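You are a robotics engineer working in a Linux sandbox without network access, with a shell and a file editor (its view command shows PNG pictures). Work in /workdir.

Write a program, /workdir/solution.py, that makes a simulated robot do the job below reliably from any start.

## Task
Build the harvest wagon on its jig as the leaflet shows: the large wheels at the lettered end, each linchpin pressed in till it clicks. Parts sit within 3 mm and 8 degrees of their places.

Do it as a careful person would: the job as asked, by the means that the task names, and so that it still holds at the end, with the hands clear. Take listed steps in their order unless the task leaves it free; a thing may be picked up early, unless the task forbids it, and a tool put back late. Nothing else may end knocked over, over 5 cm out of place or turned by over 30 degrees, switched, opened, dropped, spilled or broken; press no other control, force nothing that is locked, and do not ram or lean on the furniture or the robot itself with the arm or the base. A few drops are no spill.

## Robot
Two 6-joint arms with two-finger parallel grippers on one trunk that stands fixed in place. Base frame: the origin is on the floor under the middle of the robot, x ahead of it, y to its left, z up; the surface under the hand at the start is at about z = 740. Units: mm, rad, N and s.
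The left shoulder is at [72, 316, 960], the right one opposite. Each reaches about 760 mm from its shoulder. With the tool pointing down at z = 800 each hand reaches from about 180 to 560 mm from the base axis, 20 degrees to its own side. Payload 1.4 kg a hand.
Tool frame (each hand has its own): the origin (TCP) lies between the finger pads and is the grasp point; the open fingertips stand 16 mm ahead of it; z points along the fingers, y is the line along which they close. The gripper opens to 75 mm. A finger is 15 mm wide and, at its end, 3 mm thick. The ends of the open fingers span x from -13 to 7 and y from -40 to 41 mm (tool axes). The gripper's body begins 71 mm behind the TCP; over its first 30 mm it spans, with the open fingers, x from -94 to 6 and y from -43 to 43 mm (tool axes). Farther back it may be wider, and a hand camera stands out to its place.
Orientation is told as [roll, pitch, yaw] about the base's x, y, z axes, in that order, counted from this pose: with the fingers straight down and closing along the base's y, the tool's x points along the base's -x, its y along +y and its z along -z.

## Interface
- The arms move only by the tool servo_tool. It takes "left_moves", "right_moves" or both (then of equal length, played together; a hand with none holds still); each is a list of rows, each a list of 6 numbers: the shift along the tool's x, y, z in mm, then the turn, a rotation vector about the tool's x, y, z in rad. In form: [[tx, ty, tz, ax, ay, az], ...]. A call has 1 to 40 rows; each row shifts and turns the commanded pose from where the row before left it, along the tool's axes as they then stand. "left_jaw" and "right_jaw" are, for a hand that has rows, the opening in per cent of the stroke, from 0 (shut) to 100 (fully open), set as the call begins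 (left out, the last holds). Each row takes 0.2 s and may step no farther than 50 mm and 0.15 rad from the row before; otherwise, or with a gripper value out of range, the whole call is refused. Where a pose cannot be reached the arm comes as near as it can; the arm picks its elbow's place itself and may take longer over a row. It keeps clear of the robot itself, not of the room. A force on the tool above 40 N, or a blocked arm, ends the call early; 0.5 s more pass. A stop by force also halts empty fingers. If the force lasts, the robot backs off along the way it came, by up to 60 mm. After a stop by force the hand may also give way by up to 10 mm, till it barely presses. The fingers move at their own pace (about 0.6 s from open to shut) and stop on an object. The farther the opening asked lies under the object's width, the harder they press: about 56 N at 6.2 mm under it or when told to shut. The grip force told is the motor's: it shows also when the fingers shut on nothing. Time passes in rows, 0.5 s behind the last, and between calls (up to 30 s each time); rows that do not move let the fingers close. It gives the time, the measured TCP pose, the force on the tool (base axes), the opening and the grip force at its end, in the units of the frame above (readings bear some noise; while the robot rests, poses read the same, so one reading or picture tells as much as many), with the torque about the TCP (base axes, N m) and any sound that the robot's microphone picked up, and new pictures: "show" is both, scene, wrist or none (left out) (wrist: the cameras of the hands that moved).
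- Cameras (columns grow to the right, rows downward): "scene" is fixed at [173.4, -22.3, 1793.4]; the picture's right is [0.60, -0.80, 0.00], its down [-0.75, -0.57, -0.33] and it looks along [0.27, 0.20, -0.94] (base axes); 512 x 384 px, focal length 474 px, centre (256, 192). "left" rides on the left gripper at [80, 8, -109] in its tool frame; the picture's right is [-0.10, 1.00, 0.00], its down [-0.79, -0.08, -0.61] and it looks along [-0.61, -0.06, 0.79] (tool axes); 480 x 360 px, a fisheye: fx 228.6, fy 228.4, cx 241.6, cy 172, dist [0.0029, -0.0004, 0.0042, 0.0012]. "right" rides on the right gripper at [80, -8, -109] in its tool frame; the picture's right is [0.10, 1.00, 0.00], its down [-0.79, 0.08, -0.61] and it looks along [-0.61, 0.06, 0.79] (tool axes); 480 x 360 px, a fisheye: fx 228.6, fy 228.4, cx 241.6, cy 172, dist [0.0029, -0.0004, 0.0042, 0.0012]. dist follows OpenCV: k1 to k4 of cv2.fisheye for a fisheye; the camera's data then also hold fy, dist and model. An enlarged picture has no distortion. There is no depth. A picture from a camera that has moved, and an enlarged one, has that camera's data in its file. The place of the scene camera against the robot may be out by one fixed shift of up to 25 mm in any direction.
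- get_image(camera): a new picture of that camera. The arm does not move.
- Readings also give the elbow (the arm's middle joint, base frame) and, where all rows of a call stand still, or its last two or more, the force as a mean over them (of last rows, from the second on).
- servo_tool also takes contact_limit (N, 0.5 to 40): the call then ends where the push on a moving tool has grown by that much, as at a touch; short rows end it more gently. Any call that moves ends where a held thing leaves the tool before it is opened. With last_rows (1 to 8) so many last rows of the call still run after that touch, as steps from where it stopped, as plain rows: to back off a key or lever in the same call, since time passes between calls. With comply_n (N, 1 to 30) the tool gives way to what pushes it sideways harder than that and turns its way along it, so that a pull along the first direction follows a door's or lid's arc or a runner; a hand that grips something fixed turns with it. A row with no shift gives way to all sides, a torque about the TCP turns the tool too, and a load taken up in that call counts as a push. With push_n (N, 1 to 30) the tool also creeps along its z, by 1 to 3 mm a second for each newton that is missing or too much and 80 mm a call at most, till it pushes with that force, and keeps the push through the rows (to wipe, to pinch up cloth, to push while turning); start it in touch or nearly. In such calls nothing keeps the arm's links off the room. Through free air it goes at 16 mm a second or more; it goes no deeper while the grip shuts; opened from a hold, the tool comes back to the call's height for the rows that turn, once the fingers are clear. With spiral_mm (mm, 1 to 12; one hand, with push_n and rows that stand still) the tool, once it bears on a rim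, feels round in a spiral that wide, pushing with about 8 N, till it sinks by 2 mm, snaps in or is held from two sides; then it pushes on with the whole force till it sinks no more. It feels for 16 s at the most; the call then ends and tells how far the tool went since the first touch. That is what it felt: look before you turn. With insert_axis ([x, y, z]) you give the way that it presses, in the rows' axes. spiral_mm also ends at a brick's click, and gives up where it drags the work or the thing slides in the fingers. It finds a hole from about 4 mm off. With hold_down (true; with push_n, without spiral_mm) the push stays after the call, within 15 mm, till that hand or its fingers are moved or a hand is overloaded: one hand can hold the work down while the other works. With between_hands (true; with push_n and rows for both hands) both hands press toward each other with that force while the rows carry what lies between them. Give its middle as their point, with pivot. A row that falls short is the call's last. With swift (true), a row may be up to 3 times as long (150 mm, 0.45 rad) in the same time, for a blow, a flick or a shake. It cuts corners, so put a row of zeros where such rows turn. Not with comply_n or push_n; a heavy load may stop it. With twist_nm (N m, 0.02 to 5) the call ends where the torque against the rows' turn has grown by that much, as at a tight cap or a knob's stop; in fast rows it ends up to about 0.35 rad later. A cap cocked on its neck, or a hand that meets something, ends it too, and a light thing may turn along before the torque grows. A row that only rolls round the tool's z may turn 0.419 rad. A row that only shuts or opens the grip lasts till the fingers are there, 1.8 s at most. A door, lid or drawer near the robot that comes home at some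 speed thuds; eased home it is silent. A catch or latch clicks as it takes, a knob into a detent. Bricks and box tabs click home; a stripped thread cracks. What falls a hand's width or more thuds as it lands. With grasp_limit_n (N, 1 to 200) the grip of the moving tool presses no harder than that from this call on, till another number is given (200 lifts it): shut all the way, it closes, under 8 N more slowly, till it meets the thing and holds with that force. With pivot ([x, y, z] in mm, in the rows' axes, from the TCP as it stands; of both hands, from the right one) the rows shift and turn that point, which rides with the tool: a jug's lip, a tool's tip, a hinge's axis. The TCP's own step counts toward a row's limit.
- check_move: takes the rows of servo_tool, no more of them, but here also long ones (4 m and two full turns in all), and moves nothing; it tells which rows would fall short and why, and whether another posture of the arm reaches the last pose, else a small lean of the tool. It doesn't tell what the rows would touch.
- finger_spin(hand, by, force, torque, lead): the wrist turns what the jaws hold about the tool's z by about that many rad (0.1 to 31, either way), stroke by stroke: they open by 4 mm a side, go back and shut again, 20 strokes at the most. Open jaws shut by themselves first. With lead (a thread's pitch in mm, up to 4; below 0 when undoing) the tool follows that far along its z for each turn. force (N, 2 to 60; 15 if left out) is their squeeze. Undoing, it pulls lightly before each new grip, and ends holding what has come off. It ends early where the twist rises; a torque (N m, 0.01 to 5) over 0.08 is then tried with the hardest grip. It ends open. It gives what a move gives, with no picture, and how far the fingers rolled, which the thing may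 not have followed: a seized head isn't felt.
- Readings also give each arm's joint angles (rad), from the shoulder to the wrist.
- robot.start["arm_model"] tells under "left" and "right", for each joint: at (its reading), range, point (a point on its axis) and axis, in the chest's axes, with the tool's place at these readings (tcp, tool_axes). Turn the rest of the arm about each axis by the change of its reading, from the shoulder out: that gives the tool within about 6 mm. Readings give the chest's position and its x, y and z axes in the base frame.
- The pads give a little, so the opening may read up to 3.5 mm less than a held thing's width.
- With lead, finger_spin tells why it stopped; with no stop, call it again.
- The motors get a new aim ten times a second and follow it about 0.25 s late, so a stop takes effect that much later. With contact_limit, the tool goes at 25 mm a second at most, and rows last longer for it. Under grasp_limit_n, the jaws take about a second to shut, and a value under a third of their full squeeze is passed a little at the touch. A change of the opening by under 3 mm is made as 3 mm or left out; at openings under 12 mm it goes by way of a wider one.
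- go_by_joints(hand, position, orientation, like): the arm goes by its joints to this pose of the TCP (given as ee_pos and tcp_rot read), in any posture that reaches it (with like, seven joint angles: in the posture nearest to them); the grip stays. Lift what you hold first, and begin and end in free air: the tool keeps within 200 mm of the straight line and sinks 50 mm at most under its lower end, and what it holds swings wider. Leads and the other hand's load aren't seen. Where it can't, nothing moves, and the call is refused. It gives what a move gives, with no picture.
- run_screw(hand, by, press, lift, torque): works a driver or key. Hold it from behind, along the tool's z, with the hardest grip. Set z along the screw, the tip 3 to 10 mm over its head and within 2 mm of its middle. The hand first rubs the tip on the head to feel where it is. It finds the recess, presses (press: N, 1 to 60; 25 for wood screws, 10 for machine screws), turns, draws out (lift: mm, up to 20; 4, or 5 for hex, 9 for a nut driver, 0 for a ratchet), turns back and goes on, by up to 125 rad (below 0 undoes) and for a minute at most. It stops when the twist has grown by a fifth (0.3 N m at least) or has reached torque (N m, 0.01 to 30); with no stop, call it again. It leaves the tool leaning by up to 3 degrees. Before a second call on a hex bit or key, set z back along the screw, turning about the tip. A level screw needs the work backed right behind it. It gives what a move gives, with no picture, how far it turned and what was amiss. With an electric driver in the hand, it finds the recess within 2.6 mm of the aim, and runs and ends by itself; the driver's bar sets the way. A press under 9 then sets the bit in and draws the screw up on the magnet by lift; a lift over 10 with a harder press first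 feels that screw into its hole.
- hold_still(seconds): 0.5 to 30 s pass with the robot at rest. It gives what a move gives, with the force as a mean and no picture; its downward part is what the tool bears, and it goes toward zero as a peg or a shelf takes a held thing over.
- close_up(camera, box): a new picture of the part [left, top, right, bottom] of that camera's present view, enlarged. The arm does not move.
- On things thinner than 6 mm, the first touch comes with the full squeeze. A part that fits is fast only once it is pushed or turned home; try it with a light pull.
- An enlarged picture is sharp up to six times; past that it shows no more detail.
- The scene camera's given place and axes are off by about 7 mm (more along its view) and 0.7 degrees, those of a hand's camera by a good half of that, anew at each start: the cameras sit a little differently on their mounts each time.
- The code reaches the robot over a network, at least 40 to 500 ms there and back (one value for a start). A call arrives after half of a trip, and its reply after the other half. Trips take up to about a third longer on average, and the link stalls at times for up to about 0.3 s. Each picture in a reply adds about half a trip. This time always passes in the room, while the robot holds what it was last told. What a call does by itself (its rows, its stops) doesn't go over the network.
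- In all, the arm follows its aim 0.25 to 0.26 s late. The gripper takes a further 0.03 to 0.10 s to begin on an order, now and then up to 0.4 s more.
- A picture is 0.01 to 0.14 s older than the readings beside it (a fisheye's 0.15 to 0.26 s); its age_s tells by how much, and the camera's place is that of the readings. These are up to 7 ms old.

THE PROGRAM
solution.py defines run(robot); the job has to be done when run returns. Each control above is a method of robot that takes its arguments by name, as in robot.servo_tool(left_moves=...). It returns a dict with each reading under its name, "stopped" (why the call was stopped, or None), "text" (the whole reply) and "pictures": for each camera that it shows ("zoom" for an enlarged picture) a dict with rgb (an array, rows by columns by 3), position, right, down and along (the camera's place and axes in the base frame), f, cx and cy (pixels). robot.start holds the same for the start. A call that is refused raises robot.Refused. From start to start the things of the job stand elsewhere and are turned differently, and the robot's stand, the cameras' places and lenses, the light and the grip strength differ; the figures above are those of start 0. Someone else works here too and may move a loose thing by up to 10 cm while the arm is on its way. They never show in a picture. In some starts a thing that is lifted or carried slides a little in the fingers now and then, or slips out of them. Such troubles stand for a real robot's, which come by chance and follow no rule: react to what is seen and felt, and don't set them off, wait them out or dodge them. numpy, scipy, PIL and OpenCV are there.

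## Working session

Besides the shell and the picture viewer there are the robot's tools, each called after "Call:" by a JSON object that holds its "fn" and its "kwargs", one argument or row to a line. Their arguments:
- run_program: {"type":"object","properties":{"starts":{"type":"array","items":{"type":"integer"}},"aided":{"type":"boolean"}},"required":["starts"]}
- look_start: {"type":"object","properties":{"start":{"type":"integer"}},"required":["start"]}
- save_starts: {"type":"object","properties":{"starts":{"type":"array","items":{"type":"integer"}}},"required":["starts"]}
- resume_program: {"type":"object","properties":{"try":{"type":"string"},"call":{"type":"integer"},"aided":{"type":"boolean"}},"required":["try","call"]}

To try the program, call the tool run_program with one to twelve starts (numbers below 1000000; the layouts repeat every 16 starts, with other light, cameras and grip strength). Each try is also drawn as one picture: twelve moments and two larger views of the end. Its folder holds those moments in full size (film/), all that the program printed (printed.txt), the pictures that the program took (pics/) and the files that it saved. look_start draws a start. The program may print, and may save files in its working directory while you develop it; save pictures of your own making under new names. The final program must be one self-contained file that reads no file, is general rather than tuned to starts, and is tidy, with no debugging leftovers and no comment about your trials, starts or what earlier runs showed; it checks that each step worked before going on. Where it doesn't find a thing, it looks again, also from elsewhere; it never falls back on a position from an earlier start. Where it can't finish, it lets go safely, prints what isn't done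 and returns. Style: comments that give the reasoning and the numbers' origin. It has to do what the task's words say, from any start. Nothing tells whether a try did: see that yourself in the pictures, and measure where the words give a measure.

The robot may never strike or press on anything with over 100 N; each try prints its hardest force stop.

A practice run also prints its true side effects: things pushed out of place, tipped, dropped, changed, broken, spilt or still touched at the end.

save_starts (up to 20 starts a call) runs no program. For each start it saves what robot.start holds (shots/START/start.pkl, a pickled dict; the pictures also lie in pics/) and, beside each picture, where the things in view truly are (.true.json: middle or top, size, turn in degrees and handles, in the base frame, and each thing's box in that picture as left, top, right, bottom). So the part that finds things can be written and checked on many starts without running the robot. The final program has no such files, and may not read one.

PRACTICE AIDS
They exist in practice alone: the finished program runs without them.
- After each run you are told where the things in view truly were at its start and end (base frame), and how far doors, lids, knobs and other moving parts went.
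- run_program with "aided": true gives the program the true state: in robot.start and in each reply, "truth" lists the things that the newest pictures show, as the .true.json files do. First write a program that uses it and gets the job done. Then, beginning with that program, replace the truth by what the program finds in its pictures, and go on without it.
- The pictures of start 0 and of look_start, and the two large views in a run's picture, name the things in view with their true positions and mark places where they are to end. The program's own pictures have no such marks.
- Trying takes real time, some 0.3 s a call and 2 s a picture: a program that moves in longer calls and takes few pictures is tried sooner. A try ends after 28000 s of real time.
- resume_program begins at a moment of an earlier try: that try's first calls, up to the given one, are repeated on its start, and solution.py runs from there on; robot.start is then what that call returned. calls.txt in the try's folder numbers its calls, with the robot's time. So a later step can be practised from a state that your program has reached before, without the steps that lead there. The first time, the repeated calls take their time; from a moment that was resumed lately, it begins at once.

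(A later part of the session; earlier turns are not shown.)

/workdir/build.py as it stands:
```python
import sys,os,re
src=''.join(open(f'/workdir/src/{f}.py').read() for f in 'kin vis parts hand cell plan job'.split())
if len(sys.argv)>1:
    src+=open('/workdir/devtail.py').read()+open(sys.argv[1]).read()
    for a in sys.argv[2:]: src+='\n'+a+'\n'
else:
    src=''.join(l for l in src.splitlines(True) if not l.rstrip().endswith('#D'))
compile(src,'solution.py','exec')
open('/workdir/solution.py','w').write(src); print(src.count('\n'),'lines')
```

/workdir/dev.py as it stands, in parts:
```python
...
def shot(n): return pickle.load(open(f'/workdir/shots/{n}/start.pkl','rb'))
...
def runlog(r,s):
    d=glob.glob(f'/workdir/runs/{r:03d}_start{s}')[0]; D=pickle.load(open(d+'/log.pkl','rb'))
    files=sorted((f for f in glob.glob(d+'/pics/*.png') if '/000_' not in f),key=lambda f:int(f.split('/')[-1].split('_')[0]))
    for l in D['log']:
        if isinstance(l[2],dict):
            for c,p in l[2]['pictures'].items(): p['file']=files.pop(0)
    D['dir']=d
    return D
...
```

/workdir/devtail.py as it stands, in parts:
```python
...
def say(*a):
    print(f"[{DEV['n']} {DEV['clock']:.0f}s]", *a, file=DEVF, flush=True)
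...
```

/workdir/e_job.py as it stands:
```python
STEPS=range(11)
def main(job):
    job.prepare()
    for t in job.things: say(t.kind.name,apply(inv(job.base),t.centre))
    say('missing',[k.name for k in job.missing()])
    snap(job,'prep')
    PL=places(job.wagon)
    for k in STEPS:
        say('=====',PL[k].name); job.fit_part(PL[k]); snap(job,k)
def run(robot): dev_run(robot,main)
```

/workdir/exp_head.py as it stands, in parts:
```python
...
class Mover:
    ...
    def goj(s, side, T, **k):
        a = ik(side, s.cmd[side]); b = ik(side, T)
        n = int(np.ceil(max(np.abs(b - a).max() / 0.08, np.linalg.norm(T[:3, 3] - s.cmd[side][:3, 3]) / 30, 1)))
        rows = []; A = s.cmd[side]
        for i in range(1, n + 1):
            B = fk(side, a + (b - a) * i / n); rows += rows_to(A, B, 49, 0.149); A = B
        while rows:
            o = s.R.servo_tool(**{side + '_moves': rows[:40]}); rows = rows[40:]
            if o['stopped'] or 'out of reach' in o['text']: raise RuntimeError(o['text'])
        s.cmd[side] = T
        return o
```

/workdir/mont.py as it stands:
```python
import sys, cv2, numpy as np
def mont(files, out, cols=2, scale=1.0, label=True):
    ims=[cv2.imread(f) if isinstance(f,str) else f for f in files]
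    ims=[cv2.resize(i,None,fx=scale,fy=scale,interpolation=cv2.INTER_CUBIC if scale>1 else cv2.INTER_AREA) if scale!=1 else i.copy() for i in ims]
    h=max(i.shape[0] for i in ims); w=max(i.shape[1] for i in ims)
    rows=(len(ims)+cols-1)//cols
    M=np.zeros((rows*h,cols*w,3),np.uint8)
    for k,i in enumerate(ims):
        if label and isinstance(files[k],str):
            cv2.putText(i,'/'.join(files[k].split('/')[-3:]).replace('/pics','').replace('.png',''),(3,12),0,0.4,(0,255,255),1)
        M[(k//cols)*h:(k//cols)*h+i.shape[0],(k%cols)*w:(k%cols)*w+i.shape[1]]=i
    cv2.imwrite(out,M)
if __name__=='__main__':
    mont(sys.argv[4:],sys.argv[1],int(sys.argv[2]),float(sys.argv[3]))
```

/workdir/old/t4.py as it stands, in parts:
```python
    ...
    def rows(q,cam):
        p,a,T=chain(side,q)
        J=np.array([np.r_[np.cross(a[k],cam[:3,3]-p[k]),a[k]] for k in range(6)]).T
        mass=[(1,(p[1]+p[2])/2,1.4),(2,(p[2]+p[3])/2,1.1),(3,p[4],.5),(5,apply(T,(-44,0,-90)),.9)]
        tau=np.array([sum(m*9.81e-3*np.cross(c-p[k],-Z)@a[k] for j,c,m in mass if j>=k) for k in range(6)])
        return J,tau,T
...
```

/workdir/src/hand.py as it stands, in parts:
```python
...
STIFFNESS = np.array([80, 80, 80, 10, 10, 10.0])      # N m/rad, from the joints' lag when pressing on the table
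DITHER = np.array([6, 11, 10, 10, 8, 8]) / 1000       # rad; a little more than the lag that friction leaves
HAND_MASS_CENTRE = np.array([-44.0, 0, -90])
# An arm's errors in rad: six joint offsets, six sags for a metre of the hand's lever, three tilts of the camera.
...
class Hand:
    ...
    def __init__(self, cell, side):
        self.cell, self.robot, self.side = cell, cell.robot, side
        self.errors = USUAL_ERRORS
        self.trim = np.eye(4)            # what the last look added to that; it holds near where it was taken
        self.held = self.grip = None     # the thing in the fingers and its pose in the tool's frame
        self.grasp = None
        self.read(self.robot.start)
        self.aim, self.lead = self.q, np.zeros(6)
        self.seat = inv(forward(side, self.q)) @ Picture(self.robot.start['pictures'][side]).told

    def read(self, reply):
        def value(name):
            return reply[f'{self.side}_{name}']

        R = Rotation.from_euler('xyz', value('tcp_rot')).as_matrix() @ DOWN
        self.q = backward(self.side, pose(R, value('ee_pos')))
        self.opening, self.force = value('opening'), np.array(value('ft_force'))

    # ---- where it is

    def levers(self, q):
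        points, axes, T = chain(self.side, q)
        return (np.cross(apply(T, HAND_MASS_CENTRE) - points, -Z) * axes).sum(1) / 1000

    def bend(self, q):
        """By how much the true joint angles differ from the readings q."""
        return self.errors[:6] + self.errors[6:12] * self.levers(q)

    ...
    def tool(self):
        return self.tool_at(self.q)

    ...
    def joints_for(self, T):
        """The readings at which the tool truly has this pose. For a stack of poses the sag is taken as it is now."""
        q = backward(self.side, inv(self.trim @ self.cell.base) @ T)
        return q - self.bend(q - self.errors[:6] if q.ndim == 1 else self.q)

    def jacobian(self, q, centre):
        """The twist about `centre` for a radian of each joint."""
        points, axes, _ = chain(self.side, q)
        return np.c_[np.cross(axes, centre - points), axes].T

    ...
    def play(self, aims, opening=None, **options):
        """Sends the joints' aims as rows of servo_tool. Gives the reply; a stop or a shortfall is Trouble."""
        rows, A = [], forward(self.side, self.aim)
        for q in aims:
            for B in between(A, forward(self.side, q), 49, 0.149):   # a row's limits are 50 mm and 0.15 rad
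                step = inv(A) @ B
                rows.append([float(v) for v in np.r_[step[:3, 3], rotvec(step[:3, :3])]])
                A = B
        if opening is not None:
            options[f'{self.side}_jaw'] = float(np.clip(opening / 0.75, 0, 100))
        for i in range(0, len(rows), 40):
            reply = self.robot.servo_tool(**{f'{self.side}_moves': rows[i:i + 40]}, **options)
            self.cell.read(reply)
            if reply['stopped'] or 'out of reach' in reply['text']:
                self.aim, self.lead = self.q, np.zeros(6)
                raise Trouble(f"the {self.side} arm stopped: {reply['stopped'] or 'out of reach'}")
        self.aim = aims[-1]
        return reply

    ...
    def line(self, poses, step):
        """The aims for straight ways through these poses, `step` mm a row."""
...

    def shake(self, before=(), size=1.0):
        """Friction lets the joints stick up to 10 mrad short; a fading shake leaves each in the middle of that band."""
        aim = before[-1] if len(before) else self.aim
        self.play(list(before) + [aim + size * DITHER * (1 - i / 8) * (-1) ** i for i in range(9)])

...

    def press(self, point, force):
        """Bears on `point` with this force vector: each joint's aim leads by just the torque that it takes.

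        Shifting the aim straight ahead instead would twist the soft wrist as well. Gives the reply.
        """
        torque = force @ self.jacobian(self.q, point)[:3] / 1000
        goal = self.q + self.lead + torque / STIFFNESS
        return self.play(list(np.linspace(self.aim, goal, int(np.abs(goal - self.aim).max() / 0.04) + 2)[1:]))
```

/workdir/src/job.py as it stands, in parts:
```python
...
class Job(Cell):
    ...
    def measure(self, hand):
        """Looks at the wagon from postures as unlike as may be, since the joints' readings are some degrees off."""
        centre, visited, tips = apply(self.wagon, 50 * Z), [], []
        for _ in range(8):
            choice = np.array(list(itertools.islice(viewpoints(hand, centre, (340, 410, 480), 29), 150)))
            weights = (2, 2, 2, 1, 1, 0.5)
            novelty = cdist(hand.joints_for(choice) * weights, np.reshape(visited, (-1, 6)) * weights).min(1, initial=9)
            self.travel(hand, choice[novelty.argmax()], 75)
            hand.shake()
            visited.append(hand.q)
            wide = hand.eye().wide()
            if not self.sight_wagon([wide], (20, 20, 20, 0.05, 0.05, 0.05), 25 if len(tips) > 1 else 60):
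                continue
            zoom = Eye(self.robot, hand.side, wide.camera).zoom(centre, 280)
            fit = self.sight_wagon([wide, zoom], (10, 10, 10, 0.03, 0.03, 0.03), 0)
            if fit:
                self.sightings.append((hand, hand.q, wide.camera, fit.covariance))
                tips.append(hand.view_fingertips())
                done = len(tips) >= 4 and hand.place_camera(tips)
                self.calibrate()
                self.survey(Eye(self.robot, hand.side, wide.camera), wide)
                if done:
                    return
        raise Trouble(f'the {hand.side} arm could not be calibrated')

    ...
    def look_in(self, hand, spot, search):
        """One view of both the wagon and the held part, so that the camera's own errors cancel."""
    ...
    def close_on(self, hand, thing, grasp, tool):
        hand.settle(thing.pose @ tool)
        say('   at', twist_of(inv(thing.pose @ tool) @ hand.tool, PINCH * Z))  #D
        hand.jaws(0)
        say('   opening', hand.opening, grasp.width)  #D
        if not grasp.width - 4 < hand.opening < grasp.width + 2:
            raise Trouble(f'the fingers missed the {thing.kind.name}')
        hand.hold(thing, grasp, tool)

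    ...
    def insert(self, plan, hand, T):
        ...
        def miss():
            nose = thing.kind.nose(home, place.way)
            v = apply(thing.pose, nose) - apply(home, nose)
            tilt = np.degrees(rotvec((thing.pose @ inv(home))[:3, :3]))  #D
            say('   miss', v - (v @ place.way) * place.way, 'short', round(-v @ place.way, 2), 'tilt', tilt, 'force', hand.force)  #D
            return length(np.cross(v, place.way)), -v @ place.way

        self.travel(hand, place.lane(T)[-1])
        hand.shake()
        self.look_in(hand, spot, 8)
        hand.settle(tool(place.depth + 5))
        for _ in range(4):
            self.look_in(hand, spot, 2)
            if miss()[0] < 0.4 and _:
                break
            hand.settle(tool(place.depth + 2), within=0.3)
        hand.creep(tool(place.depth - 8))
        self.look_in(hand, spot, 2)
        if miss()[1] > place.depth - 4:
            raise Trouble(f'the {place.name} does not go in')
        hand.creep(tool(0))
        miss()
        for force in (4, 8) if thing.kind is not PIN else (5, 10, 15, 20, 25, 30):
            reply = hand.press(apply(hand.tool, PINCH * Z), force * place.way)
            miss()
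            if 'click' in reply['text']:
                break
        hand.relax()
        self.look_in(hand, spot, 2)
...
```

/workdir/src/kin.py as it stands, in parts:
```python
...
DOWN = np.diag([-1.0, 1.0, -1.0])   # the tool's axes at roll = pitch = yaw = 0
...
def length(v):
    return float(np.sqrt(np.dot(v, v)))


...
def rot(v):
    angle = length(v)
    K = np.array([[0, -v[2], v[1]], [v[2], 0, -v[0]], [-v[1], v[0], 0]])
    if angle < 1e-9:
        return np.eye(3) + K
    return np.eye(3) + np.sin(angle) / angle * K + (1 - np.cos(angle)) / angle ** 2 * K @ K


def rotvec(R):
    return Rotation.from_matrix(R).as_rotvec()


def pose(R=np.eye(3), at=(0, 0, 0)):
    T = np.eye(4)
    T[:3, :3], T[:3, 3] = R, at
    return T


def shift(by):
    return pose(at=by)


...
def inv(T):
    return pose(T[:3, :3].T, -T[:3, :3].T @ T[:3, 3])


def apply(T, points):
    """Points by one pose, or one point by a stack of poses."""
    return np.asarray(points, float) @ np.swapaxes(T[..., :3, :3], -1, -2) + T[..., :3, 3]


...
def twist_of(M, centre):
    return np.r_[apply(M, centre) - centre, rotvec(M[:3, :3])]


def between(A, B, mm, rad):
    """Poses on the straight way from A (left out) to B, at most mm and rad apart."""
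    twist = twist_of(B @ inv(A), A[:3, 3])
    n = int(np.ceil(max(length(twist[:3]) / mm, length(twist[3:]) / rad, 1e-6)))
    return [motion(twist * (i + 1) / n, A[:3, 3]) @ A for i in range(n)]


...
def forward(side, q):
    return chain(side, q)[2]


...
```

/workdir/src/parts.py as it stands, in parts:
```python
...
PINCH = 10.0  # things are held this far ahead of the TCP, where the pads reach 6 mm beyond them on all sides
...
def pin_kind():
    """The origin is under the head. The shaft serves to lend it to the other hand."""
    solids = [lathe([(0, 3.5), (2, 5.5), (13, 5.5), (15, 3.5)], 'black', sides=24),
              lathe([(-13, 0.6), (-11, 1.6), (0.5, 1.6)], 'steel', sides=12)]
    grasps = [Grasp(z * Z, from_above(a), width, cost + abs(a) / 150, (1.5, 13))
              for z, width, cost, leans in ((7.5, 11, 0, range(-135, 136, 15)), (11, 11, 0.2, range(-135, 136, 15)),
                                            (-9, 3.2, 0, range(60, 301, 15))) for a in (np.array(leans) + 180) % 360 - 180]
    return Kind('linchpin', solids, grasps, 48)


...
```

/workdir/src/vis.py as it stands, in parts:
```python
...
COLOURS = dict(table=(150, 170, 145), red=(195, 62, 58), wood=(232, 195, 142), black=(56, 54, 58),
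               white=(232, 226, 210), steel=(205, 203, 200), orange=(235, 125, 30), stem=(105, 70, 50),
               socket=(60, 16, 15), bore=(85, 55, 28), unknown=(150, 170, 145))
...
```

```bash
cd /workdir; cat runs/014_start*/dev.txt | cut -d']' -f2-
```

```text
 fade8      mean [ 0.8 -2.8  1.8 -1.1  0.1  0.2] sd [1.7 1.5 3.8 2.1 2.3 1.4] cart sd [0.68 0.67 0.95]
 fade16     mean [ 3.8 -1.7 -0.9 -0.2  1.3  1.7] sd [1.3 1.8 2.2 2.7 1.3 1.6] cart sd [0.79 0.57 0.61]
 fade30     mean [ 3.1  1.3 -2.  -1.2  1.   2.1] sd [1.4 2.6 3.3 2.2 1.4 1.6] cart sd [0.46 0.37 0.81]
 fade16alt  mean [ 4.2 -0.9  1.6 -1.9  1.1  3.8] sd [0.8 1.6 2.4 3.1 1.3 1.8] cart sd [0.45 0.4  0.6 ]
 step25     mean [ 8.4 -5.7  1.8 -4.4  6.   7.1] sd [2.8 1.9 3.7 2.5 2.5 3. ] cart sd [0.74 0.81 0.49]
 ramp30     mean [ 7.2 -6.4  1.6 -3.9  6.5  7.3] sd [1.7 2.8 3.1 2.2 2.6 2.4] cart sd [0.42 0.54 0.44]
 slow       mean [13.9 -5.   1.4 -6.6  6.5 13.9] sd [3.9 2.3 3.2 3.1 2.3 2.9] cart sd [0.36 1.4  0.33]
 step50     mean [19.2 -2.2 -5.3 -1.1  6.1 14.8] sd [1.8 4.7 6.1 4.9 1.6 2. ] cart sd [0.54 0.44 0.77]
 exp        mean [16.7 -2.9 -2.3 -4.7  6.  13.3] sd [2.6 3.8 3.9 3.3 2.1 1.5] cart sd [0.38 0.78 0.65]
 fadeslow   mean [14.1  3.1 -6.3  0.3  1.2  9.9] sd [1.4 2.8 5.6 3.3 1.5 3.2] cart sd [0.8  0.51 0.61]
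 fade8      mean [  10.9   85.5 -176.3   88.3    3.1    6.6] sd [ 1.2 23.2 44.1 24.7  1.5  2.6] cart sd [0.95 0.72 1.73]
 fade16     mean [  11.1   96.8 -184.9   93.1    3.2    5.1] sd [ 0.8 22.2 39.  22.   1.3  1.7] cart sd [1.66 0.79 3.93]
 fade30     mean [  12.2   93.8 -188.    93.8    4.     5.6] sd [ 1.2 22.1 44.6 24.7  1.7  1.2] cart sd [0.76 0.35 1.36]
 fade16alt  mean [  11.    94.8 -193.4   97.5    2.6    6.2] sd [ 1.1 18.7 39.5 19.7  1.9  1.1] cart sd [0.98 0.64 2.2 ]
 step25     mean [  16.    86.9 -177.2   91.5    7.5    9.4] sd [ 1.6 17.5 35.6 20.9  2.6  3.1] cart sd [1.42 0.84 1.33]
 ramp30     mean [  15.    89.5 -172.9   89.2    9.4   10.5] sd [ 0.9 27.1 45.7 26.4  2.   2.4] cart sd [0.99 0.63 3.67]
 slow       mean [  10.4   98.1 -199.5  103.2    5.6    4.7] sd [ 2.6 19.1 40.4 22.3  2.8  2.9] cart sd [0.73 1.48 1.07]
 step50     mean [   5.2  123.5 -266.2  138.7    3.2   -0.7] sd [ 2.  19.1 45.7 24.5  1.7  2.2] cart sd [0.55 1.1  1.89]
 exp        mean [   7.3  117.3 -250.7  131.7    5.4    0.8] sd [ 1.3 11.9 24.5 12.5  2.5  2.7] cart sd [0.28 0.37 1.24]
 fadeslow   mean [   3.6  129.3 -266.8  139.8   -1.3   -1.8] sd [ 1.4 13.9 27.6 16.7  2.2  1.6] cart sd [1.13 0.67 1.98]
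 real 206 cpu 1 pictures 0
 fade8      mean [ 0.4 -2.3  1.4 -1.  -0.3 -0.1] sd [2.  2.2 3.3 1.8 1.4 1.7] cart sd [0.69 0.5  0.89]
 fade16     mean [ 1.4 -1.7  0.2 -1.6 -1.   2.4] sd [1.3 1.5 2.7 2.4 1.6 1.4] cart sd [0.27 0.52 0.28]
 fade30     mean [ 2.4  0.7 -0.8 -0.6  0.2  3.1] sd [1.  1.8 2.7 1.7 1.8 2.1] cart sd [0.45 0.39 0.69]
 fade16alt  mean [ 4.2 -0.2 -1.6  1.1  0.8  3.9] sd [1.5 1.6 2.3 1.2 1.9 1.9] cart sd [0.38 0.32 0.45]
 step25     mean [ 7.7 -6.3  1.5 -2.4  6.2  6.9] sd [1.5 2.3 4.6 3.9 2.1 2.3] cart sd [0.53 0.36 0.58]
 ramp30     mean [ 6.7 -6.   1.7 -5.   6.9  7.6] sd [1.2 4.7 4.4 4.7 2.1 1.9] cart sd [0.38 0.6  0.58]
 slow       mean [14.7 -4.5 -0.6 -4.6  9.6 14.7] sd [3.9 2.3 2.3 2.8 2.3 3.2] cart sd [0.26 1.14 0.34]
 step50     mean [18.9 -3.  -2.  -3.3  5.6 15.8] sd [1.9 2.7 3.6 2.7 2.2 3.4] cart sd [0.36 0.75 0.31]
 exp        mean [17.2 -4.  -0.  -6.   8.2 13.8] sd [1.7 2.6 3.9 5.2 1.3 1.7] cart sd [0.38 0.61 0.44]
 fadeslow   mean [13.6  2.2 -6.   2.9  0.1  8.8] sd [0.8 1.5 1.9 1.9 1.8 2.4] cart sd [0.13 0.22 0.46]
 fade8      mean [  10.6   91.6 -179.4   91.8    2.7    6.1] sd [ 1.  17.1 35.6 18.4  1.6  1.2] cart sd [0.56 0.39 1.99]
 fade16     mean [   9.5   83.6 -172.2   84.7    2.1    6. ] sd [ 1.1 22.4 45.2 23.8  1.4  2.3] cart sd [0.27 0.63 0.79]
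 fade30     mean [  10.4   87.3 -175.2   87.4    1.8    4.9] sd [ 1.6 21.3 41.8 22.5  1.4  1.9] cart sd [0.62 0.68 2.16]
 fade16alt  mean [  10.4   90.1 -184.2   94.5    2.3    5.9] sd [ 1.2  7.9 21.2 11.4  1.1  1.9] cart sd [0.66 0.71 1.73]
 step25     mean [  15.8   86.  -176.8   88.5    9.2    8.5] sd [ 1.  18.2 37.7 18.9  2.   1.5] cart sd [0.37 0.56 1.75]
 ramp30     mean [  12.4   68.9 -138.8   69.     7.3    9.8] sd [ 1.5 13.8 29.1 15.4  3.7  2.3] cart sd [0.44 0.25 1.66]
 slow       mean [  10.    95.  -197.6  101.2    7.6    5.3] sd [ 2.4 11.5 24.4 13.9  2.5  2.5] cart sd [0.62 1.04 2.11]
 step50     mean [   5.6  109.1 -237.1  124.1    4.9    1. ] sd [ 1.8  6.4 11.4  6.6  2.7  2.9] cart sd [0.69 0.55 1.45]
 exp        mean [   6.1  113.9 -233.8  122.5    5.     2.1] sd [ 1.9 11.  22.4 13.2  4.3  1.8] cart sd [0.72 0.46 2.88]
 fadeslow   mean [   4.   119.9 -255.   132.4   -1.    -0. ] sd [ 0.9  6.7 16.2 10.   1.4  1.9] cart sd [0.59 0.63 1.7 ]
 real 214 cpu 1 pictures 0
```

```bash
cd /workdir; head -c 700 runs/014_start9/calls.txt; echo; cat > t7.py <<'E'
from dev import *
D=runlog(14,9); st=shot(9); side='right'
def T_of(rep): return pose(Rotation.from_euler('xyz',rep[side+'_tcp_rot']).as_matrix()@DOWN,rep[side+'_ee_pos'])
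print(D['log'][5][2]['text']); print({k:v for k,v in D['log'][5][2].items() if k.startswith('right')})
def sim(f):
    A=T_of(st); L=[]
    for n,k,rep in D['log'][:81]:
        for r in k[side+'_moves']: A=A@f(np.array(r))
        L.append(twist_of(A@inv(T_of(rep)),T_of(rep)[:3,3])*(1,1,1,1e3,1e3,1e3))
    return np.array(L[1:]).reshape(10,8,6)
H={'plain':lambda r:pose(rot(r[3:]),r[:3]),'turnfirst':lambda r:pose(rot(r[3:]))@shift(r[:3]),'mid':lambda r:pose(rot(r[3:]),rot(r[3:]/2)@r[:3]),
 'round':lambda r:pose(rot(r[3:].round(3)),r[:3].round(1)),'round4':lambda r:pose(rot(r[3:].round(4)),r[:3].round(2)),'euler':lambda r:pose(Rotation.from_euler('xyz',r[3:]).as_matrix(),r[:3])}
for k,f in H.items():
    L=sim(f); print(k,L.reshape(-1,6).std(0),L.std(1).mean(0))
print(sim(H['plain']).mean(1))
E
python3 t7.py
```

```text
1 2.1 s servo_tool
2 4.6 s servo_tool
3 7.2 s servo_tool
4 9.7 s servo_tool
5 12.3 s servo_tool
6 14.9 s servo_tool
7 17.4 s servo_tool
8 20.0 s servo_tool
9 22.5 s servo_tool
10 26.7 s servo_tool
11 30.8 s servo_tool
12 35.0 s servo_tool
13 39.2 s servo_tool
14 43.3 s servo_tool
15 47.5 s servo_tool
16 51.6 s servo_tool
17 55.8 s servo_tool
18 62.8 s servo_tool
19 69.7 s servo_tool
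20 76.7 s servo_tool
21 83.7 s servo_tool
22 90.6 s servo_tool
23 97.5 s servo_tool
24 104.5 s servo_tool
25 111.5 s servo_tool
26 115.6 s servo_tool
27 119.8 s servo_tool
28 124.0 s servo_tool
29 128.1 s servo_tool
30 132.3 s servo_tool
31 136.4 s servo_tool
32 140.6 s servo_tool
33 144.7 s servo_tool
34 146.1 s
clock: 14.9
left_ee_pos: [234.8, 493.2, 1006.7]
left_tcp_rot: [0.009, -0.014, 0.002]
left_ft_force: [0.1, -0.3, -0.7]
left_wrist_torque: [0.03, -0.03, -0.01]
left_opening: 75.0
left_finger_force: 0.1
left_joint angles: [-0.726, 0.065, 0.0, 1.651, 1.41, 1.567, -0.724]
left_elbow: [87.9, 324.0, 1223.0]
right_ee_pos: [396.3, -301.8, 901.7]
right_tcp_rot: [0.0, -0.007, -0.009]
right_ft_force: [-1.2, 0.1, -0.4]
right_wrist_torque: [-0.05, 0.0, -0.01]
right_opening: 75.0
right_finger_force: 0.0
right_joint angles: [-0.005, 0.442, 0.0, 1.595, 1.098, 1.571, 0.002]
right_elbow: [193.0, -300.9, 1199.2]
right joints allow a turn about the tool's z of: [2.094, -2.094]
chest position: [0.2, -0.0, 960.1]
chest axes: [[1.0, 0.0, 0.0], [0.0, 1.0, 0.0], [0.0, 0.0, 1.0]]
{'right_ee_pos': [396.3, -301.8, 901.7], 'right_tcp_rot': [0.0, -0.007, -0.009], 'right_ft_force': [-1.2, 0.1, -0.4], 'right_wrist_torque': [-0.05, 0.0, -0.01], 'right_opening': 75.0, 'right_finger_force': 0.0, 'right_joint angles': [-0.005, 0.442, 0.0, 1.595, 1.098, 1.571, 0.002], 'right_elbow': [193.0, -300.9, 1199.2], "right joints allow a turn about the tool's z of": [2.094, -2.094]}
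plain [0.71 2.09 0.71 4.26 4.54 2.65] [0.35 0.5  0.47 1.73 2.14 1.76]
turnfirst [67.74  9.93 70.21  4.26  4.54  2.65] [5.89 1.44 7.36 1.73 2.14 1.76]
mid [33.67  4.81 35.3   4.26  4.54  2.65] [3.04 0.86 3.79 1.73 2.14 1.76]
round [0.48 0.5  0.79 9.22 6.58 5.19] [0.34 0.38 0.47 2.29 2.44 2.28]
round4 [0.72 2.1  0.73 4.14 4.25 2.61] [0.35 0.5  0.47 1.74 2.18 1.75]
euler [ 0.78  2.1   0.72 11.2   4.74 42.44] [0.37 0.53 0.47 2.53 2.32 7.14]
[[-0.05  0.18  0.4   0.29 -1.88  0.48]
 [ 0.41  0.74  0.41  1.05 -3.06 -1.06]
 [ 0.33  0.9  -0.1  -0.14 -0.65 -0.75]
 [ 0.22  1.45  0.43 -0.75 -0.68  0.23]
 [ 0.5   1.84  1.56 -6.25 -7.15  0.84]
 [ 1.05  1.45  1.32 -6.9  -9.31 -0.79]
 [ 1.54  3.98  1.33 -9.67 -9.54  0.07]
 [ 1.59  6.08  1.21 -5.67 -8.27  3.11]
 [ 1.7   5.    0.99 -8.35 -9.97  3.45]
 [ 0.96  4.92  0.64 -0.07 -0.88  4.75]]
```

```bash
cd /workdir; cat >> t7.py <<'E'
print()
H={'r1,none':lambda r:pose(rot(r[3:]),r[:3].round(1)),'r1,4':lambda r:pose(rot(r[3:].round(4)),r[:3].round(1)),'r1,5':lambda r:pose(rot(r[3:].round(5)),r[:3].round(1)),
 'r1,deg1':lambda r:pose(rot(np.radians(np.degrees(r[3:]).round(1))),r[:3].round(1)),'r1,deg2':lambda r:pose(rot(np.radians(np.degrees(r[3:]).round(2))),r[:3].round(1))}
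for k,f in H.items():
    L=sim(f); print(k,L.reshape(-1,6).std(0),L.std(1).mean(0))
print(sim(H['r1,4']).mean(1)); print(sim(H['r1,4']).std(1,ddof=1))
L=np.array([np.r_[r['left_ee_pos'],np.array(r['left_tcp_rot'])*1e3,np.array(r['left_joint angles'])*1e3] for _,_,r in D['log']]); print('resting arm sd',L.std(0))
E
python3 t7.py | tail -27; python3 ov.py 13 0 2 1.3 161 165
```

```text
r1,none [0.47 0.5  0.77 4.26 4.54 2.65] [0.34 0.37 0.47 1.73 2.14 1.76]
r1,4 [0.47 0.5  0.77 4.14 4.25 2.61] [0.34 0.37 0.47 1.74 2.18 1.75]
r1,5 [0.47 0.5  0.77 4.26 4.52 2.65] [0.34 0.37 0.47 1.73 2.14 1.76]
r1,deg1 [ 0.47  0.51  0.76 21.19 27.61  2.86] [0.34 0.38 0.48 2.96 3.85 1.93]
r1,deg2 [0.48 0.5  0.77 4.   4.58 2.05] [0.34 0.37 0.47 1.7  2.14 1.74]
[[-0.08 -0.17  0.45  0.39 -1.64  0.02]
 [-0.03 -0.21  0.74  0.39 -2.64 -1.78]
 [-0.19 -0.16  0.4  -1.05 -0.43 -1.66]
 [-0.07 -0.17  0.85 -1.08  0.09 -0.56]
 [ 0.3   0.29  1.9  -6.32 -5.78  0.2 ]
 [ 0.51 -0.34  1.64 -7.14 -7.71 -1.23]
 [ 0.61  0.11  1.89 -9.7  -8.07 -0.56]
 [ 0.5   0.76  1.93 -5.63 -6.96  2.52]
 [ 0.54 -0.01  1.57 -8.29 -8.67  2.53]
 [-0.17 -0.06  0.91 -0.04  0.45  3.88]]
[[0.6  0.36 0.92 1.44 2.92 1.94]
 [0.34 0.44 0.3  1.64 1.07 1.  ]
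 [0.41 0.33 0.67 1.87 1.59 1.67]
 [0.36 0.29 0.47 1.88 1.39 1.81]
 [0.54 0.38 0.6  2.16 1.54 1.62]
 [0.36 0.45 0.56 2.07 4.83 1.8 ]
 [0.18 0.27 0.29 2.25 2.77 3.29]
 [0.35 0.74 0.31 2.16 2.07 1.68]
 [0.32 0.53 0.41 1.32 3.91 1.71]
 [0.15 0.22 0.54 1.85 1.21 2.19]]
resting arm sd [0.09 0.08 0.02 0.   0.   0.86 1.   0.   0.   0.   0.   0.   0.  ]
2
```

View /workdir/v/a.png

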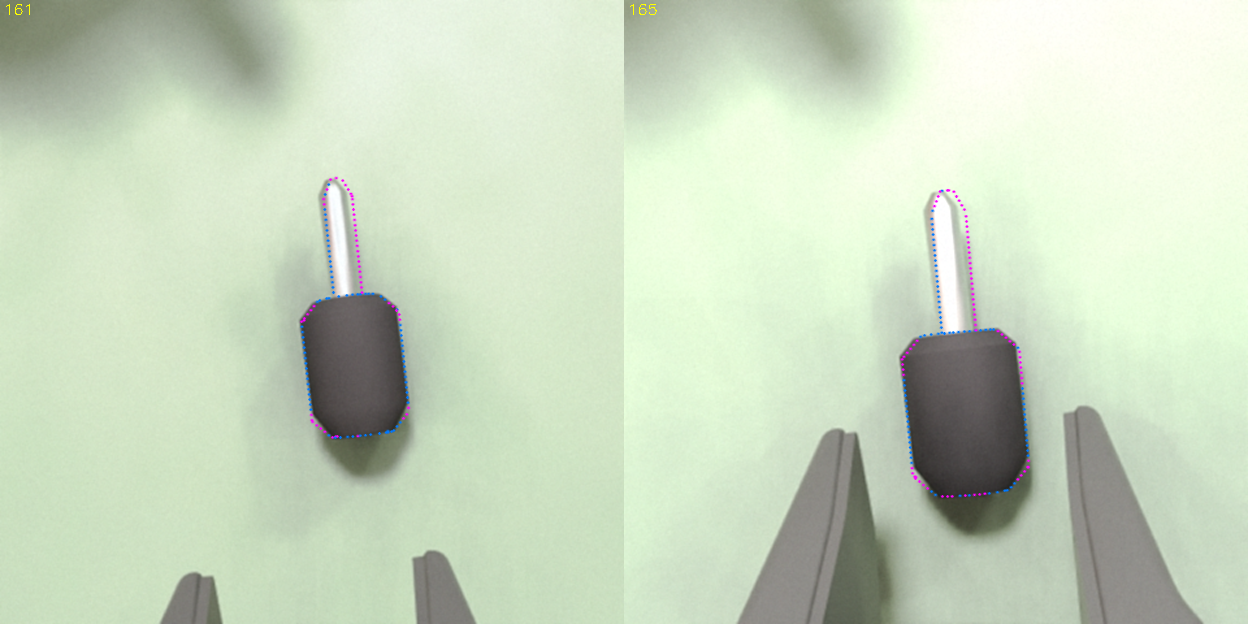

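```bash
cd /workdir
python3 - <<'E'
p='/workdir/src/hand.py'; s=open(p).read()
s=s.replace('''DITHER = np.array([6, 11, 10, 10, 8, 8]) / 1000       # rad; a little more than the lag that friction leaves
''','''DITHER = np.array([10, 15, 17, 15, 13, 10]) / 1000    # rad; about twice the lag that friction leaves
SIGNS = np.array(list(itertools.product((1,), *5 * [(1, -1)])))
''')
s=s.replace('''        self.aim, self.lead = self.q, np.zeros(6)
        self.seat''','''        self.rest()
        self.seat''')
s=s.replace('''    # ---- where it is
''','''    def rest(self):
        """At the start and after a stop the robot's commanded pose is the measured one."""
        self.aim, self.lead, self.command = self.q, np.zeros(6), forward(self.side, self.q)

    # ---- where it is
''')
s=s.replace('''        rows, A = [], forward(self.side, self.aim)
        for q in aims:
            for B in between(A, forward(self.side, q), 49, 0.149):   # a row's limits are 50 mm and 0.15 rad
                step = inv(A) @ B
                rows.append([float(v) for v in np.r_[step[:3, 3], rotvec(step[:3, :3])]])
                A = B
''','''        rows = []
        for q in aims:
            for T in between(self.command, forward(self.side, q), 49, 0.149):   # a row's limits: 50 mm, 0.15 rad
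                # The robot takes rows to 0.1 mm; rounding them here keeps count of its commanded pose.
                step = inv(self.command) @ T
                by, about = step[:3, 3].round(1), rotvec(step[:3, :3]).round(4)
                rows.append([*by.tolist(), *about.tolist()])
                self.command = self.command @ pose(rot(about), by)
''')
s=s.replace('''                self.aim, self.lead = self.q, np.zeros(6)
                raise''','''                self.rest()
                raise''')
a=s.index('    def shake('); b=s.index('    def press(')
s=s[:a]+'''    def dither(self):
        """A swing of every joint, with the signs that move the fingertips least."""
        J = self.jacobian(self.q, apply(forward(self.side, self.q), PINCH * Z))[:3]
        return min(DITHER * SIGNS, key=lambda swing_: length(J @ swing_))

    def shake(self, before=(), size=1.0):
        """Friction lets the joints stick up to 10 mrad short; a fading shake leaves each in the middle of that band."""
        aim, dither, n = before[-1] if len(before) else self.aim, size * self.dither(), 2 * int(8 * size)
        self.play(list(before) + [aim + dither * (1 - i / n) * (-1) ** i for i in range(n + 1)])

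    def settle(self, T, within=0.8, size=1.0):
        """Goes there as exactly as the readings allow; half of what is still missing is added to the aim's lead."""
        aims, goal = self.line([T], 10), self.joints_for(T)
        for _ in range(3):
            self.shake(aims, size)
            self.lead = np.clip(self.lead + 0.5 * (goal - self.q), -0.04, 0.04)
            say('      settle', apply(self.tool, PINCH * Z) - apply(T, PINCH * Z), 'lead', (self.lead * 1e3).round(1))  #D
            if length(apply(self.tool, PINCH * Z) - apply(T, PINCH * Z)) < within:
                break
            aims = [goal + self.lead]

    def creep(self, T, step):
        """Goes straight there, `step` mm a row, shaking lightly all the way so that chamfers can guide the part."""
        aims, dither = self.line([T], step), 0.5 * self.dither()
        self.shake([q + dither * (-1) ** i for i, q in enumerate(aims[:-1])] + aims[-1:], 0.5)

    def relax(self):
        """Takes all push off: the aim returns to where the joints are."""
        self.shake(list(np.linspace(self.aim, self.q + self.lead, 4)[1:]), 0.4)

'''+s[b:]
open(p,'w').write(s)
p='/workdir/src/job.py'; s=open(p).read()
s=s.replace("hand.settle(thing.pose @ tool)\n","hand.settle(thing.pose @ tool, 1.3, 0.6)\n")
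s=s.replace('''        for _ in range(4):
            self.look_in(hand, spot, 2)
            if miss()[0] < 0.4 and _:
                break
            hand.settle(tool(place.depth + 2), within=0.3)
        hand.creep(tool(place.depth - 8))
''','''        for _ in range(4):
            self.look_in(hand, spot, 2)
            if miss()[0] < 0.5 and _:
                break
            hand.settle(tool(place.depth + 3), within=0.6)
        hand.creep(tool(place.depth - 8), 0.7)
''')
s=s.replace("hand.creep(tool(0))","hand.creep(tool(0), 2)")
s=s.replace("            hand.shake()\n            visited","            hand.shake(size=0.6)\n            visited")
open(p,'w').write(s)
p='/workdir/src/parts.py'; s=open(p).read()
s=s.replace("[(0, 3.5), (2, 5.5), (13, 5.5), (15, 3.5)]","[(0, 3.7), (1.8, 5.5), (12, 5.5), (15, 3.5)]")
open(p,'w').write(s)
p='/workdir/src/vis.py'; s=open(p).read()
s=s.replace("steel=(205, 203, 200)","steel=(135, 133, 130)")
open(p,'w').write(s)
E
python3 build.py e_job.py 'STEPS=[0,1,2,3]'
```

```text
1568 lines
```

Call:
{"fn": "run_program", "kwargs": {
  "starts": [0,9]
}}

```text
start 0: the program ran to its end; ended at 286 s after 143 calls; force stops 0; side effects: wg wheel rear r is still touched; picture: runs/015_start0/film.png
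truly, at the start (base frame, mm): large wheel middle [469.0, 406.0, 775.0], turned 160.0 degrees; small wheel middle [572.0, 368.0, 769.0], turned -20.0 degrees; stake side middle [544.0, 442.0, 769.0], turned -110.0 degrees; large wheel middle [410.0, 33.0, 775.0], turned 178.0 degrees; small wheel middle [520.0, 30.0, 769.0], turned -2.0 degrees; stake side middle [466.0, -28.0, 769.0], turned -92.0 degrees; wagon pumpkin middle [507.0, -170.0, 766.0], turned -131.0 degrees; linchpin middle [299.0, 202.0, 757.0], turned -98.0 degrees; linchpin middle [436.0, 300.0, 745.0], turned -118.0 degrees; linchpin middle [351.0, 225.0, 745.0], turned -82.0 degrees; linchpin middle [321.0, 61.0, 745.0], turned 103.0 degrees; brown kit box inner wall middle [430.0, -318.0, 741.0], turned to 0.0 degrees (shut 90.0, open 0.0); brown kit box wall top middle [430.0, -345.0, 741.0], turned to -0.0 degrees (shut 90.0, open 0.0); brown kit box front wall middle [430.0, -373.0, 741.0], turned to -0.0 degrees (shut 90.0, open 0.0); brown kit box right front ear middle [319.0, -371.0, 741.0], turned to -0.0 degrees (shut 90.0, open 0.0); brown kit box left front ear middle [541.0, -371.0, 741.0], turned to -0.0 degrees (shut 90.0, open 0.0)
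truly, at the end (base frame, mm): large wheel middle [418.0, 227.0, 776.0], turned 2.0 degrees; small wheel middle [572.0, 367.0, 769.0], turned -21.0 degrees; stake side middle [543.0, 441.0, 769.0], turned -110.0 degrees; large wheel middle [418.0, 76.0, 775.0], turned -95.0 degrees; small wheel middle [520.0, 30.0, 769.0], turned 0.0 degrees; stake side middle [466.0, -28.0, 769.0], turned -92.0 degrees; wagon pumpkin middle [507.0, -170.0, 766.0], turned -131.0 degrees; linchpin middle [299.0, 202.0, 757.0], turned -98.0 degrees; linchpin middle [436.0, 300.0, 745.0], turned -118.0 degrees; linchpin middle [351.0, 225.0, 745.0], turned -82.0 degrees; linchpin middle [321.0, 61.0, 745.0], turned 103.0 degrees; wheel rack middle [467.0, 2.0, 748.0], turned -92.0 degrees; wagon bed middle [508.0, 170.0, 805.0], turned -90.0 degrees; linchpin block middle [296.0, 180.0, 748.0], turned -98.0 degrees; brown kit box right front ear middle [319.0, -371.0, 741.0], turned to -0.0 degrees (shut 90.0, open 0.0); brown kit box inner wall middle [430.0, -318.0, 741.0], turned to 0.0 degrees (shut 90.0, open 0.0)
truly, parts that move: brown kit box inner wall turns from 90 (shut) to 0 (open) degrees: 0 at the start, 0 to 0 on the way, 0 at the end; brown kit box wall top turns from 90 (shut) to 0 (open) degrees: -0 at the start, -0 to -0 on the way, -0 at the end; brown kit box front wall turns from 90 (shut) to 0 (open) degrees: -0 at the start, -0 to -0 on the way, -0 at the end; brown kit box right front ear turns from 90 (shut) to 0 (open) degrees: -0 at the start, -0 to -0 on the way, -0 at the end; brown kit box left front ear turns from 90 (shut) to 0 (open) degrees: -0 at the start, -0 to -0 on the way, -0 at the end; brown kit box right side turns from 90 (shut) to 0 (open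) degrees: 0 at the start, 0 to 0 on the way, 0 at the end
CRASH <run_path>.Trouble: the rear right wheel does not go in

start 9: the program ran to its end; ended at 367 s after 165 calls; force stops 0; side effects: wg pin front l is still touched; picture: runs/015_start9/film.png
truly, at the start (base frame, mm): large wheel middle [468.0, 234.0, 775.0], turned 173.0 degrees; small wheel middle [577.0, 222.0, 769.0], turned -7.0 degrees; stake side middle [532.0, 287.0, 769.0], turned -97.0 degrees; large wheel middle [389.0, -66.0, 775.0], turned 172.0 degrees; small wheel middle [498.0, -82.0, 769.0], turned -8.0 degrees; stake side middle [438.0, -134.0, 769.0], turned -98.0 degrees; wagon pumpkin middle [610.0, -155.0, 766.0], turned -173.0 degrees; linchpin middle [316.0, 224.0, 745.0], turned 47.0 degrees; linchpin middle [366.0, 261.0, 745.0], turned -129.0 degrees; linchpin middle [261.0, 26.0, 745.0], turned 169.0 degrees; linchpin middle [288.0, -73.0, 745.0], turned -131.0 degrees; brown kit box right front ear middle [319.0, -471.0, 741.0], turned to -0.0 degrees (shut 90.0, open 0.0); brown kit box inner wall middle [430.0, -418.0, 741.0], turned to 0.0 degrees (shut 90.0, open 0.0); brown kit box wall top middle [430.0, -445.0, 741.0], turned to -0.0 degrees (shut 90.0, open 0.0); brown kit box front wall middle [430.0, -473.0, 741.0], turned to -0.0 degrees (shut 90.0, open 0.0); brown kit box right side middle [319.0, -578.0, 741.0], turned to 0.0 degrees (shut 90.0, open 0.0)
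truly, at the end (base frame, mm): large wheel middle [418.0, 128.0, 776.0], turned 180.0 degrees; small wheel middle [577.0, 222.0, 769.0], turned -8.0 degrees; stake side middle [532.0, 287.0, 769.0], turned -97.0 degrees; large wheel middle [418.0, 13.0, 776.0], turned -9.0 degrees; small wheel middle [498.0, -82.0, 769.0], turned -8.0 degrees; stake side middle [438.0, -134.0, 769.0], turned -99.0 degrees; wagon pumpkin middle [610.0, -155.0, 766.0], turned -173.0 degrees; linchpin middle [316.0, 224.0, 745.0], turned 47.0 degrees; linchpin middle [366.0, 264.0, 783.0], turned -20.0 degrees; linchpin middle [261.0, 26.0, 745.0], turned 169.0 degrees; linchpin middle [288.0, -73.0, 745.0], turned -131.0 degrees; wheel rack middle [529.0, 257.0, 748.0], turned -97.0 degrees; linchpin block middle [320.0, 70.0, 748.0], turned -90.0 degrees; wagon bed middle [508.0, 70.0, 805.0], turned -90.0 degrees; brown kit box right front ear middle [319.0, -471.0, 741.0], turned to -0.0 degrees (shut 90.0, open 0.0); brown kit box inner wall middle [430.0, -418.0, 741.0], turned to 0.0 degrees (shut 90.0, open 0.0)
truly, parts that move: brown kit box right front ear turns from 90 (shut) to 0 (open) degrees: -0 at the start, -0 to -0 on the way, -0 at the end; brown kit box inner wall turns from 90 (shut) to 0 (open) degrees: 0 at the start, 0 to 0 on the way, 0 at the end; brown kit box wall top turns from 90 (shut) to 0 (open) degrees: -0 at the start, -0 to -0 on the way, -0 at the end; brown kit box front wall turns from 90 (shut) to 0 (open) degrees: -0 at the start, -0 to -0 on the way, -0 at the end; brown kit box right side turns from 90 (shut) to 0 (open) degrees: 0 at the start, 0 to 0 on the way, 0 at the end
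CRASH <run_path>.Trouble: the linchpin is not seen in the fingers
```

```bash
cd /workdir; cat > lg.sh <<'E'
# lg.sh RUN START FROM-PATTERN [exclude]
sed -n "/$3/,\$p" runs/$(printf %03d $1)_start$2/dev.txt | grep -v "^  File\|^    \|^$\|Traceback${4:+\\|$4}" | sed 's/  */ /g; s/\[ /[/g; s/ \]/]/g' | cut -c1-170
E
chmod +x lg.sh; ./lg.sh 15 0 missing 'fit \| grip '; ./lg.sh 15 9 missing 'fit \| grip \|settle'
```

```text
[67 93s] missing []
[67 93s] ===== rear left wheel
[67 93s] pick large wheel [479.55 406.5 775.55] left lean 7.0 [0. 0. 0.] 55.8
[72 114s] settle [-0.01 -1.31 0.16] lead [-1.4 -0.3 0.8 -1.8 0.2 -0.7]
[73 118s] settle [0.11 -0.61 -0.38] lead [-2.1 -0.1 -0.4 -0.3 -0.1 -1.8]
[75 122s] settle [-0.81 0.53 -0.45] lead [-0.6 0.5 -2.8 2. 1.7 0.5]
[75 122s] at [-0.22 1. 0.31 0. 0. 0.]
[76 123s] opening 54.8 55.8
[78 124s] insert rear left wheel left lean 0.0 q [0.09 0.54 1.96 0.6 1.59 1.64]
[83 137s] settle [-0.84 1.11 -0.43] lead [0.1 0.4 -3.2 1. -0.4 -0.7]
[84 141s] settle [-0.2 -0.07 -0.35] lead [-0.5 0.2 -3.6 1.3 -1.3 -1.1]
[86 141s] miss [-0.01 0. -0.22] short 45.13 tilt [0.16 -0.05 -0.04] force [-1.1 0.7 0.7]
[87 146s] settle [0. -0.33 0.14] lead [-1. -0.5 -1.9 -0.6 -1.4 -0.8]
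[89 146s] miss [-0.08 0. 0.1] short 42.58 tilt [-0.08 0.06 -0.2] force [-1.8 -0.9 0.2]
[92 152s] miss [0.24 -0. 0.35] short 33.35 tilt [0.1 -0.05 0.13] force [-0.9 -0.6 0.8]
[93 159s] miss [0.34 -0. 0.91] short -0.1 tilt [-0.08 -0.2 -0.09] force [0. 0.4 0.]
[94 160s] miss [0.14 -0. 1.61] short -3.99 tilt [-0.59 -0.25 -0.46] force [1. 3.9 -1.6]
[95 161s] miss [-0.02 0. 1.8] short -5.52 tilt [-0.89 -0.19 -0.85] force [-3. 7.7 0.7]
[98 164s] miss [-0.41 0. 0.43] short -0.69 tilt [0.54 -0.48 -0.69] force [7.2 -1. -2.5]
[101 168s] miss [-0.34 0. -0.06] short 0.01 tilt [0.61 -0.18 0.12] force [0.2 -0.7 -0.9]
[101 168s] ===== rear right wheel
[101 168s] pick large wheel [421.48 32.97 775.2] left lean 8.0 [0. 0. 0.] 55.8
[105 186s] settle [0.21 -0.05 1.18] lead [-0.7 -0.1 0.1 -3.2 -1. -1.3]
[106 190s] settle [-0.8 -0.04 -0.49] lead [-0.9 -0.5 -0. -3.7 0. -2.4]
[107 194s] settle [-0.32 -0.1 -1.03] lead [-1.9 -0.6 -2.4 -0.6 -1.6 -2.5]
[109 198s] settle [1.42 -0.6 0.61] lead [-1.2 -1.4 0.4 -1.2 -1.5 -2.1]
[110 200s] settle [0.21 -1.11 -0.08] lead [-1.4 -1.8 1.5 -0.4 -0.1 -2.7]
[110 200s] at [-1.11 0.24 0.11 0. -0. -0.]
[111 202s] opening 54.8 55.8
[113 204s] insert rear right wheel left lean 7.0 q [0.63 0.67 1.74 0.58 1.66 -0.97]
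[118 215s] settle [-0.99 2.09 -1.23] lead [-0.4 -0.8 -3.3 1.9 -0.3 -1.6]
[119 220s] settle [0.41 -0.79 -0.15] lead [-1. -1.3 -2.8 3.5 -1. -3.2]
[120 224s] settle [0.32 0.01 0.53] lead [-0.6 -3.1 1.8 -1.6 -0.7 -2.7]
[122 224s] miss [0.96 -0. 1.11] short 44.8 tilt [0.14 0.15 0.08] force [-0.4 0.9 0.1]
[123 229s] settle [-0.88 1.28 -0.82] lead [-0.4 -4.5 2.3 -4.2 -1.2 -3.]
[124 233s] settle [0.7 -0.56 0.65] lead [-0.3 -4.2 3.4 -4.1 -1.3 -3.3]
[125 238s] settle [-1.21 0.48 0.13] lead [-1.4 -3.2 1.6 -4.7 -2.7 -2.4]
[127 238s] miss [-1.3 0. -0.11] short 42.97 tilt [0.18 0.11 -0.3] force [0.6 1.1 -0.1]
[128 243s] settle [0.55 -0.4 0.67] lead [-1.5 -3. 2.8 -5.1 -3.2 -3.4]
[129 247s] settle [0.18 0.68 -0.37] lead [-0.4 -3.4 2.7 -5.2 -2.3 -3.3]
[130 251s] settle [-0.37 0.38 0.2] lead [-0.2 -1.6 0.1 -3.3 -2. -4.1]
[132 251s] miss [-0.8 0. 0.35] short 43.74 tilt [-0.06 -0.06 -0.04] force [-0.9 -0.8 -0.6]
[133 256s] settle [0.57 -0.55 0.34] lead [-0.2 -1.9 1.5 -3.5 -1.8 -3.8]
[134 261s] settle [0.57 -0.56 1.54] lead [-0.2 -1. 3.5 -5.5 -1.6 -3.5]
[135 265s] settle [-1.25 0.53 -3.07] lead [-0.9 -3.2 0.4 -1.8 -2.1 -3.8]
[137 265s] miss [-0.85 0. -3.07] short 41.76 tilt [0.2 0.15 0.11] force [0.2 0. -0.3]
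[138 270s] settle [-1.17 0.61 0.06] lead [-1.5 -2.3 -1.3 -2.2 -3.2 -6.3]
[139 275s] settle [-0.46 -0.42 0.09] lead [-2. -1.4 -2.5 -1.2 -2.7 -6.4]
[140 279s] settle [1.23 -0.62 1.37] lead [-1.7 -2.3 2.2 -4.9 -2.9 -5.5]
[143 285s] miss [-0.05 0. 0.07] short 36.22 tilt [-0.46 -0.27 -0.14] force [1.3 -2.1 1.1]
<run_path>.Trouble: the rear right wheel does not go in
[143 285s] real 255 cpu 17 pictures 78
[64 100s] missing []
[64 100s] ===== rear left wheel
[64 100s] pick large wheel [477.49 234.76 774.58] left lean 1.0 [0. 0. 0.] 55.8
[74 139s] at [-0.74 0.74 -0.09 -0. -0. 0.]
[75 141s] opening 54.6 55.8
[77 142s] insert rear left wheel left lean 15.0 q [0.33 0.86 1.42 1.11 1.53 1.85]
[85 164s] miss [-0.37 -0. -0.47] short 45.47 tilt [-0.14 0.24 -0.02] force [-1.3 -0.3 -0.4]
[90 178s] miss [0.8 0. 1.05] short 42.26 tilt [0.03 -0.13 0.07] force [7.9 -2.6 -2.]
[94 188s] miss [0.77 0. 0.07] short 44.37 tilt [-0.06 -0.15 0.03] force [0. 1.2 -0.6]
[99 202s] miss [-0.62 -0. 0.47] short 42.78 tilt [0.09 0.25 -0.05] force [-0.1 -0.1 -0.2]
[105 222s] miss [0.03 0. 0.27] short 33.29 tilt [0.12 -0.07 0.03] force [0.6 -0.2 0.3]
[106 228s] miss [-0.04 -0. 0.42] short 0.21 tilt [-0.05 -0.07 0.02] force [-1.8 0.8 0.8]
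[107 230s] miss [0.3 0. 1.27] short -3.35 tilt [-0.62 -0.17 -0.1] force [-7.2 6.1 0.9]
[108 231s] miss [1.85 0.01 1.45] short -5.25 tilt [-0.98 -0.67 -0.23] force [-2.3 9.7 0.4]
[111 234s] miss [-0.03 -0. 0.91] short -1.02 tilt [0.22 -0.04 -0.46] force [0.1 -0.3 0.1]
[114 238s] miss [1.18 0. 0.7] short 1.52 tilt [0.51 0.47 0.06] force [-2.6 0.1 -0.1]
[114 238s] ===== rear right wheel
[114 238s] pick large wheel [400.2 -66.92 775.36] left lean 15.0 [0. 0. 0.] 55.8
[121 264s] at [-0.13 -0.37 -0.65 -0. -0. -0.]
[122 266s] opening 54.6 55.8
[124 267s] insert rear right wheel left lean 15.0 q [0.83 0.86 1.41 0.68 1.8 -0.79]
[132 283s] miss [0.93 0. 0.63] short 45.05 tilt [-0.37 -0.16 -0.16] force [-2.3 1.9 -1.]
[137 297s] miss [-0.65 -0. -2.72] short 41.45 tilt [0.04 0.34 0.11] force [0.8 -1.7 -0.3]
[142 311s] miss [-0.07 -0. 0.2] short 43.31 tilt [0.03 0.11 0.12] force [-1.4 0.3 -0.3]
[145 318s] miss [0.19 0. 0.95] short 33.18 tilt [0.08 0.09 -0.19] force [-0.7 -0.5 -0.5]
[146 325s] miss [0.47 0. 0.61] short 0.48 tilt [-0.14 -0.15 -0.04] force [-2. 0.4 0.8]
[147 326s] miss [-0.72 -0. 1.62] short -4.04 tilt [0.65 -0.04 0.18] force [4.5 -9.1 -1.1]
[148 327s] miss [-1.61 -0. 1.24] short -6.31 tilt [1.05 0.24 0.31] force [0.8 -10.2 -0.2]
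[151 330s] miss [-0.18 -0. 1.25] short -0.8 tilt [-0.5 -0.55 0.38] force [-0.8 -0.3 0.2]
[154 334s] miss [-1.08 -0. 0.46] short 1.89 tilt [-0.93 -0.56 -0.28] force [1.9 -2.1 -1.3]
[154 334s] ===== rear left linchpin
[154 334s] pick linchpin [375.21 261.59 745.6] left lean 0.0 [-0. -0. -9.] 3.2
[162 363s] at [0.12 0.31 0.29 -0. -0. 0.]
[163 365s] opening 1.7 3.2
<run_path>.Trouble: the linchpin is not seen in the fingers
[165 366s] real 332 cpu 20 pictures 82
```

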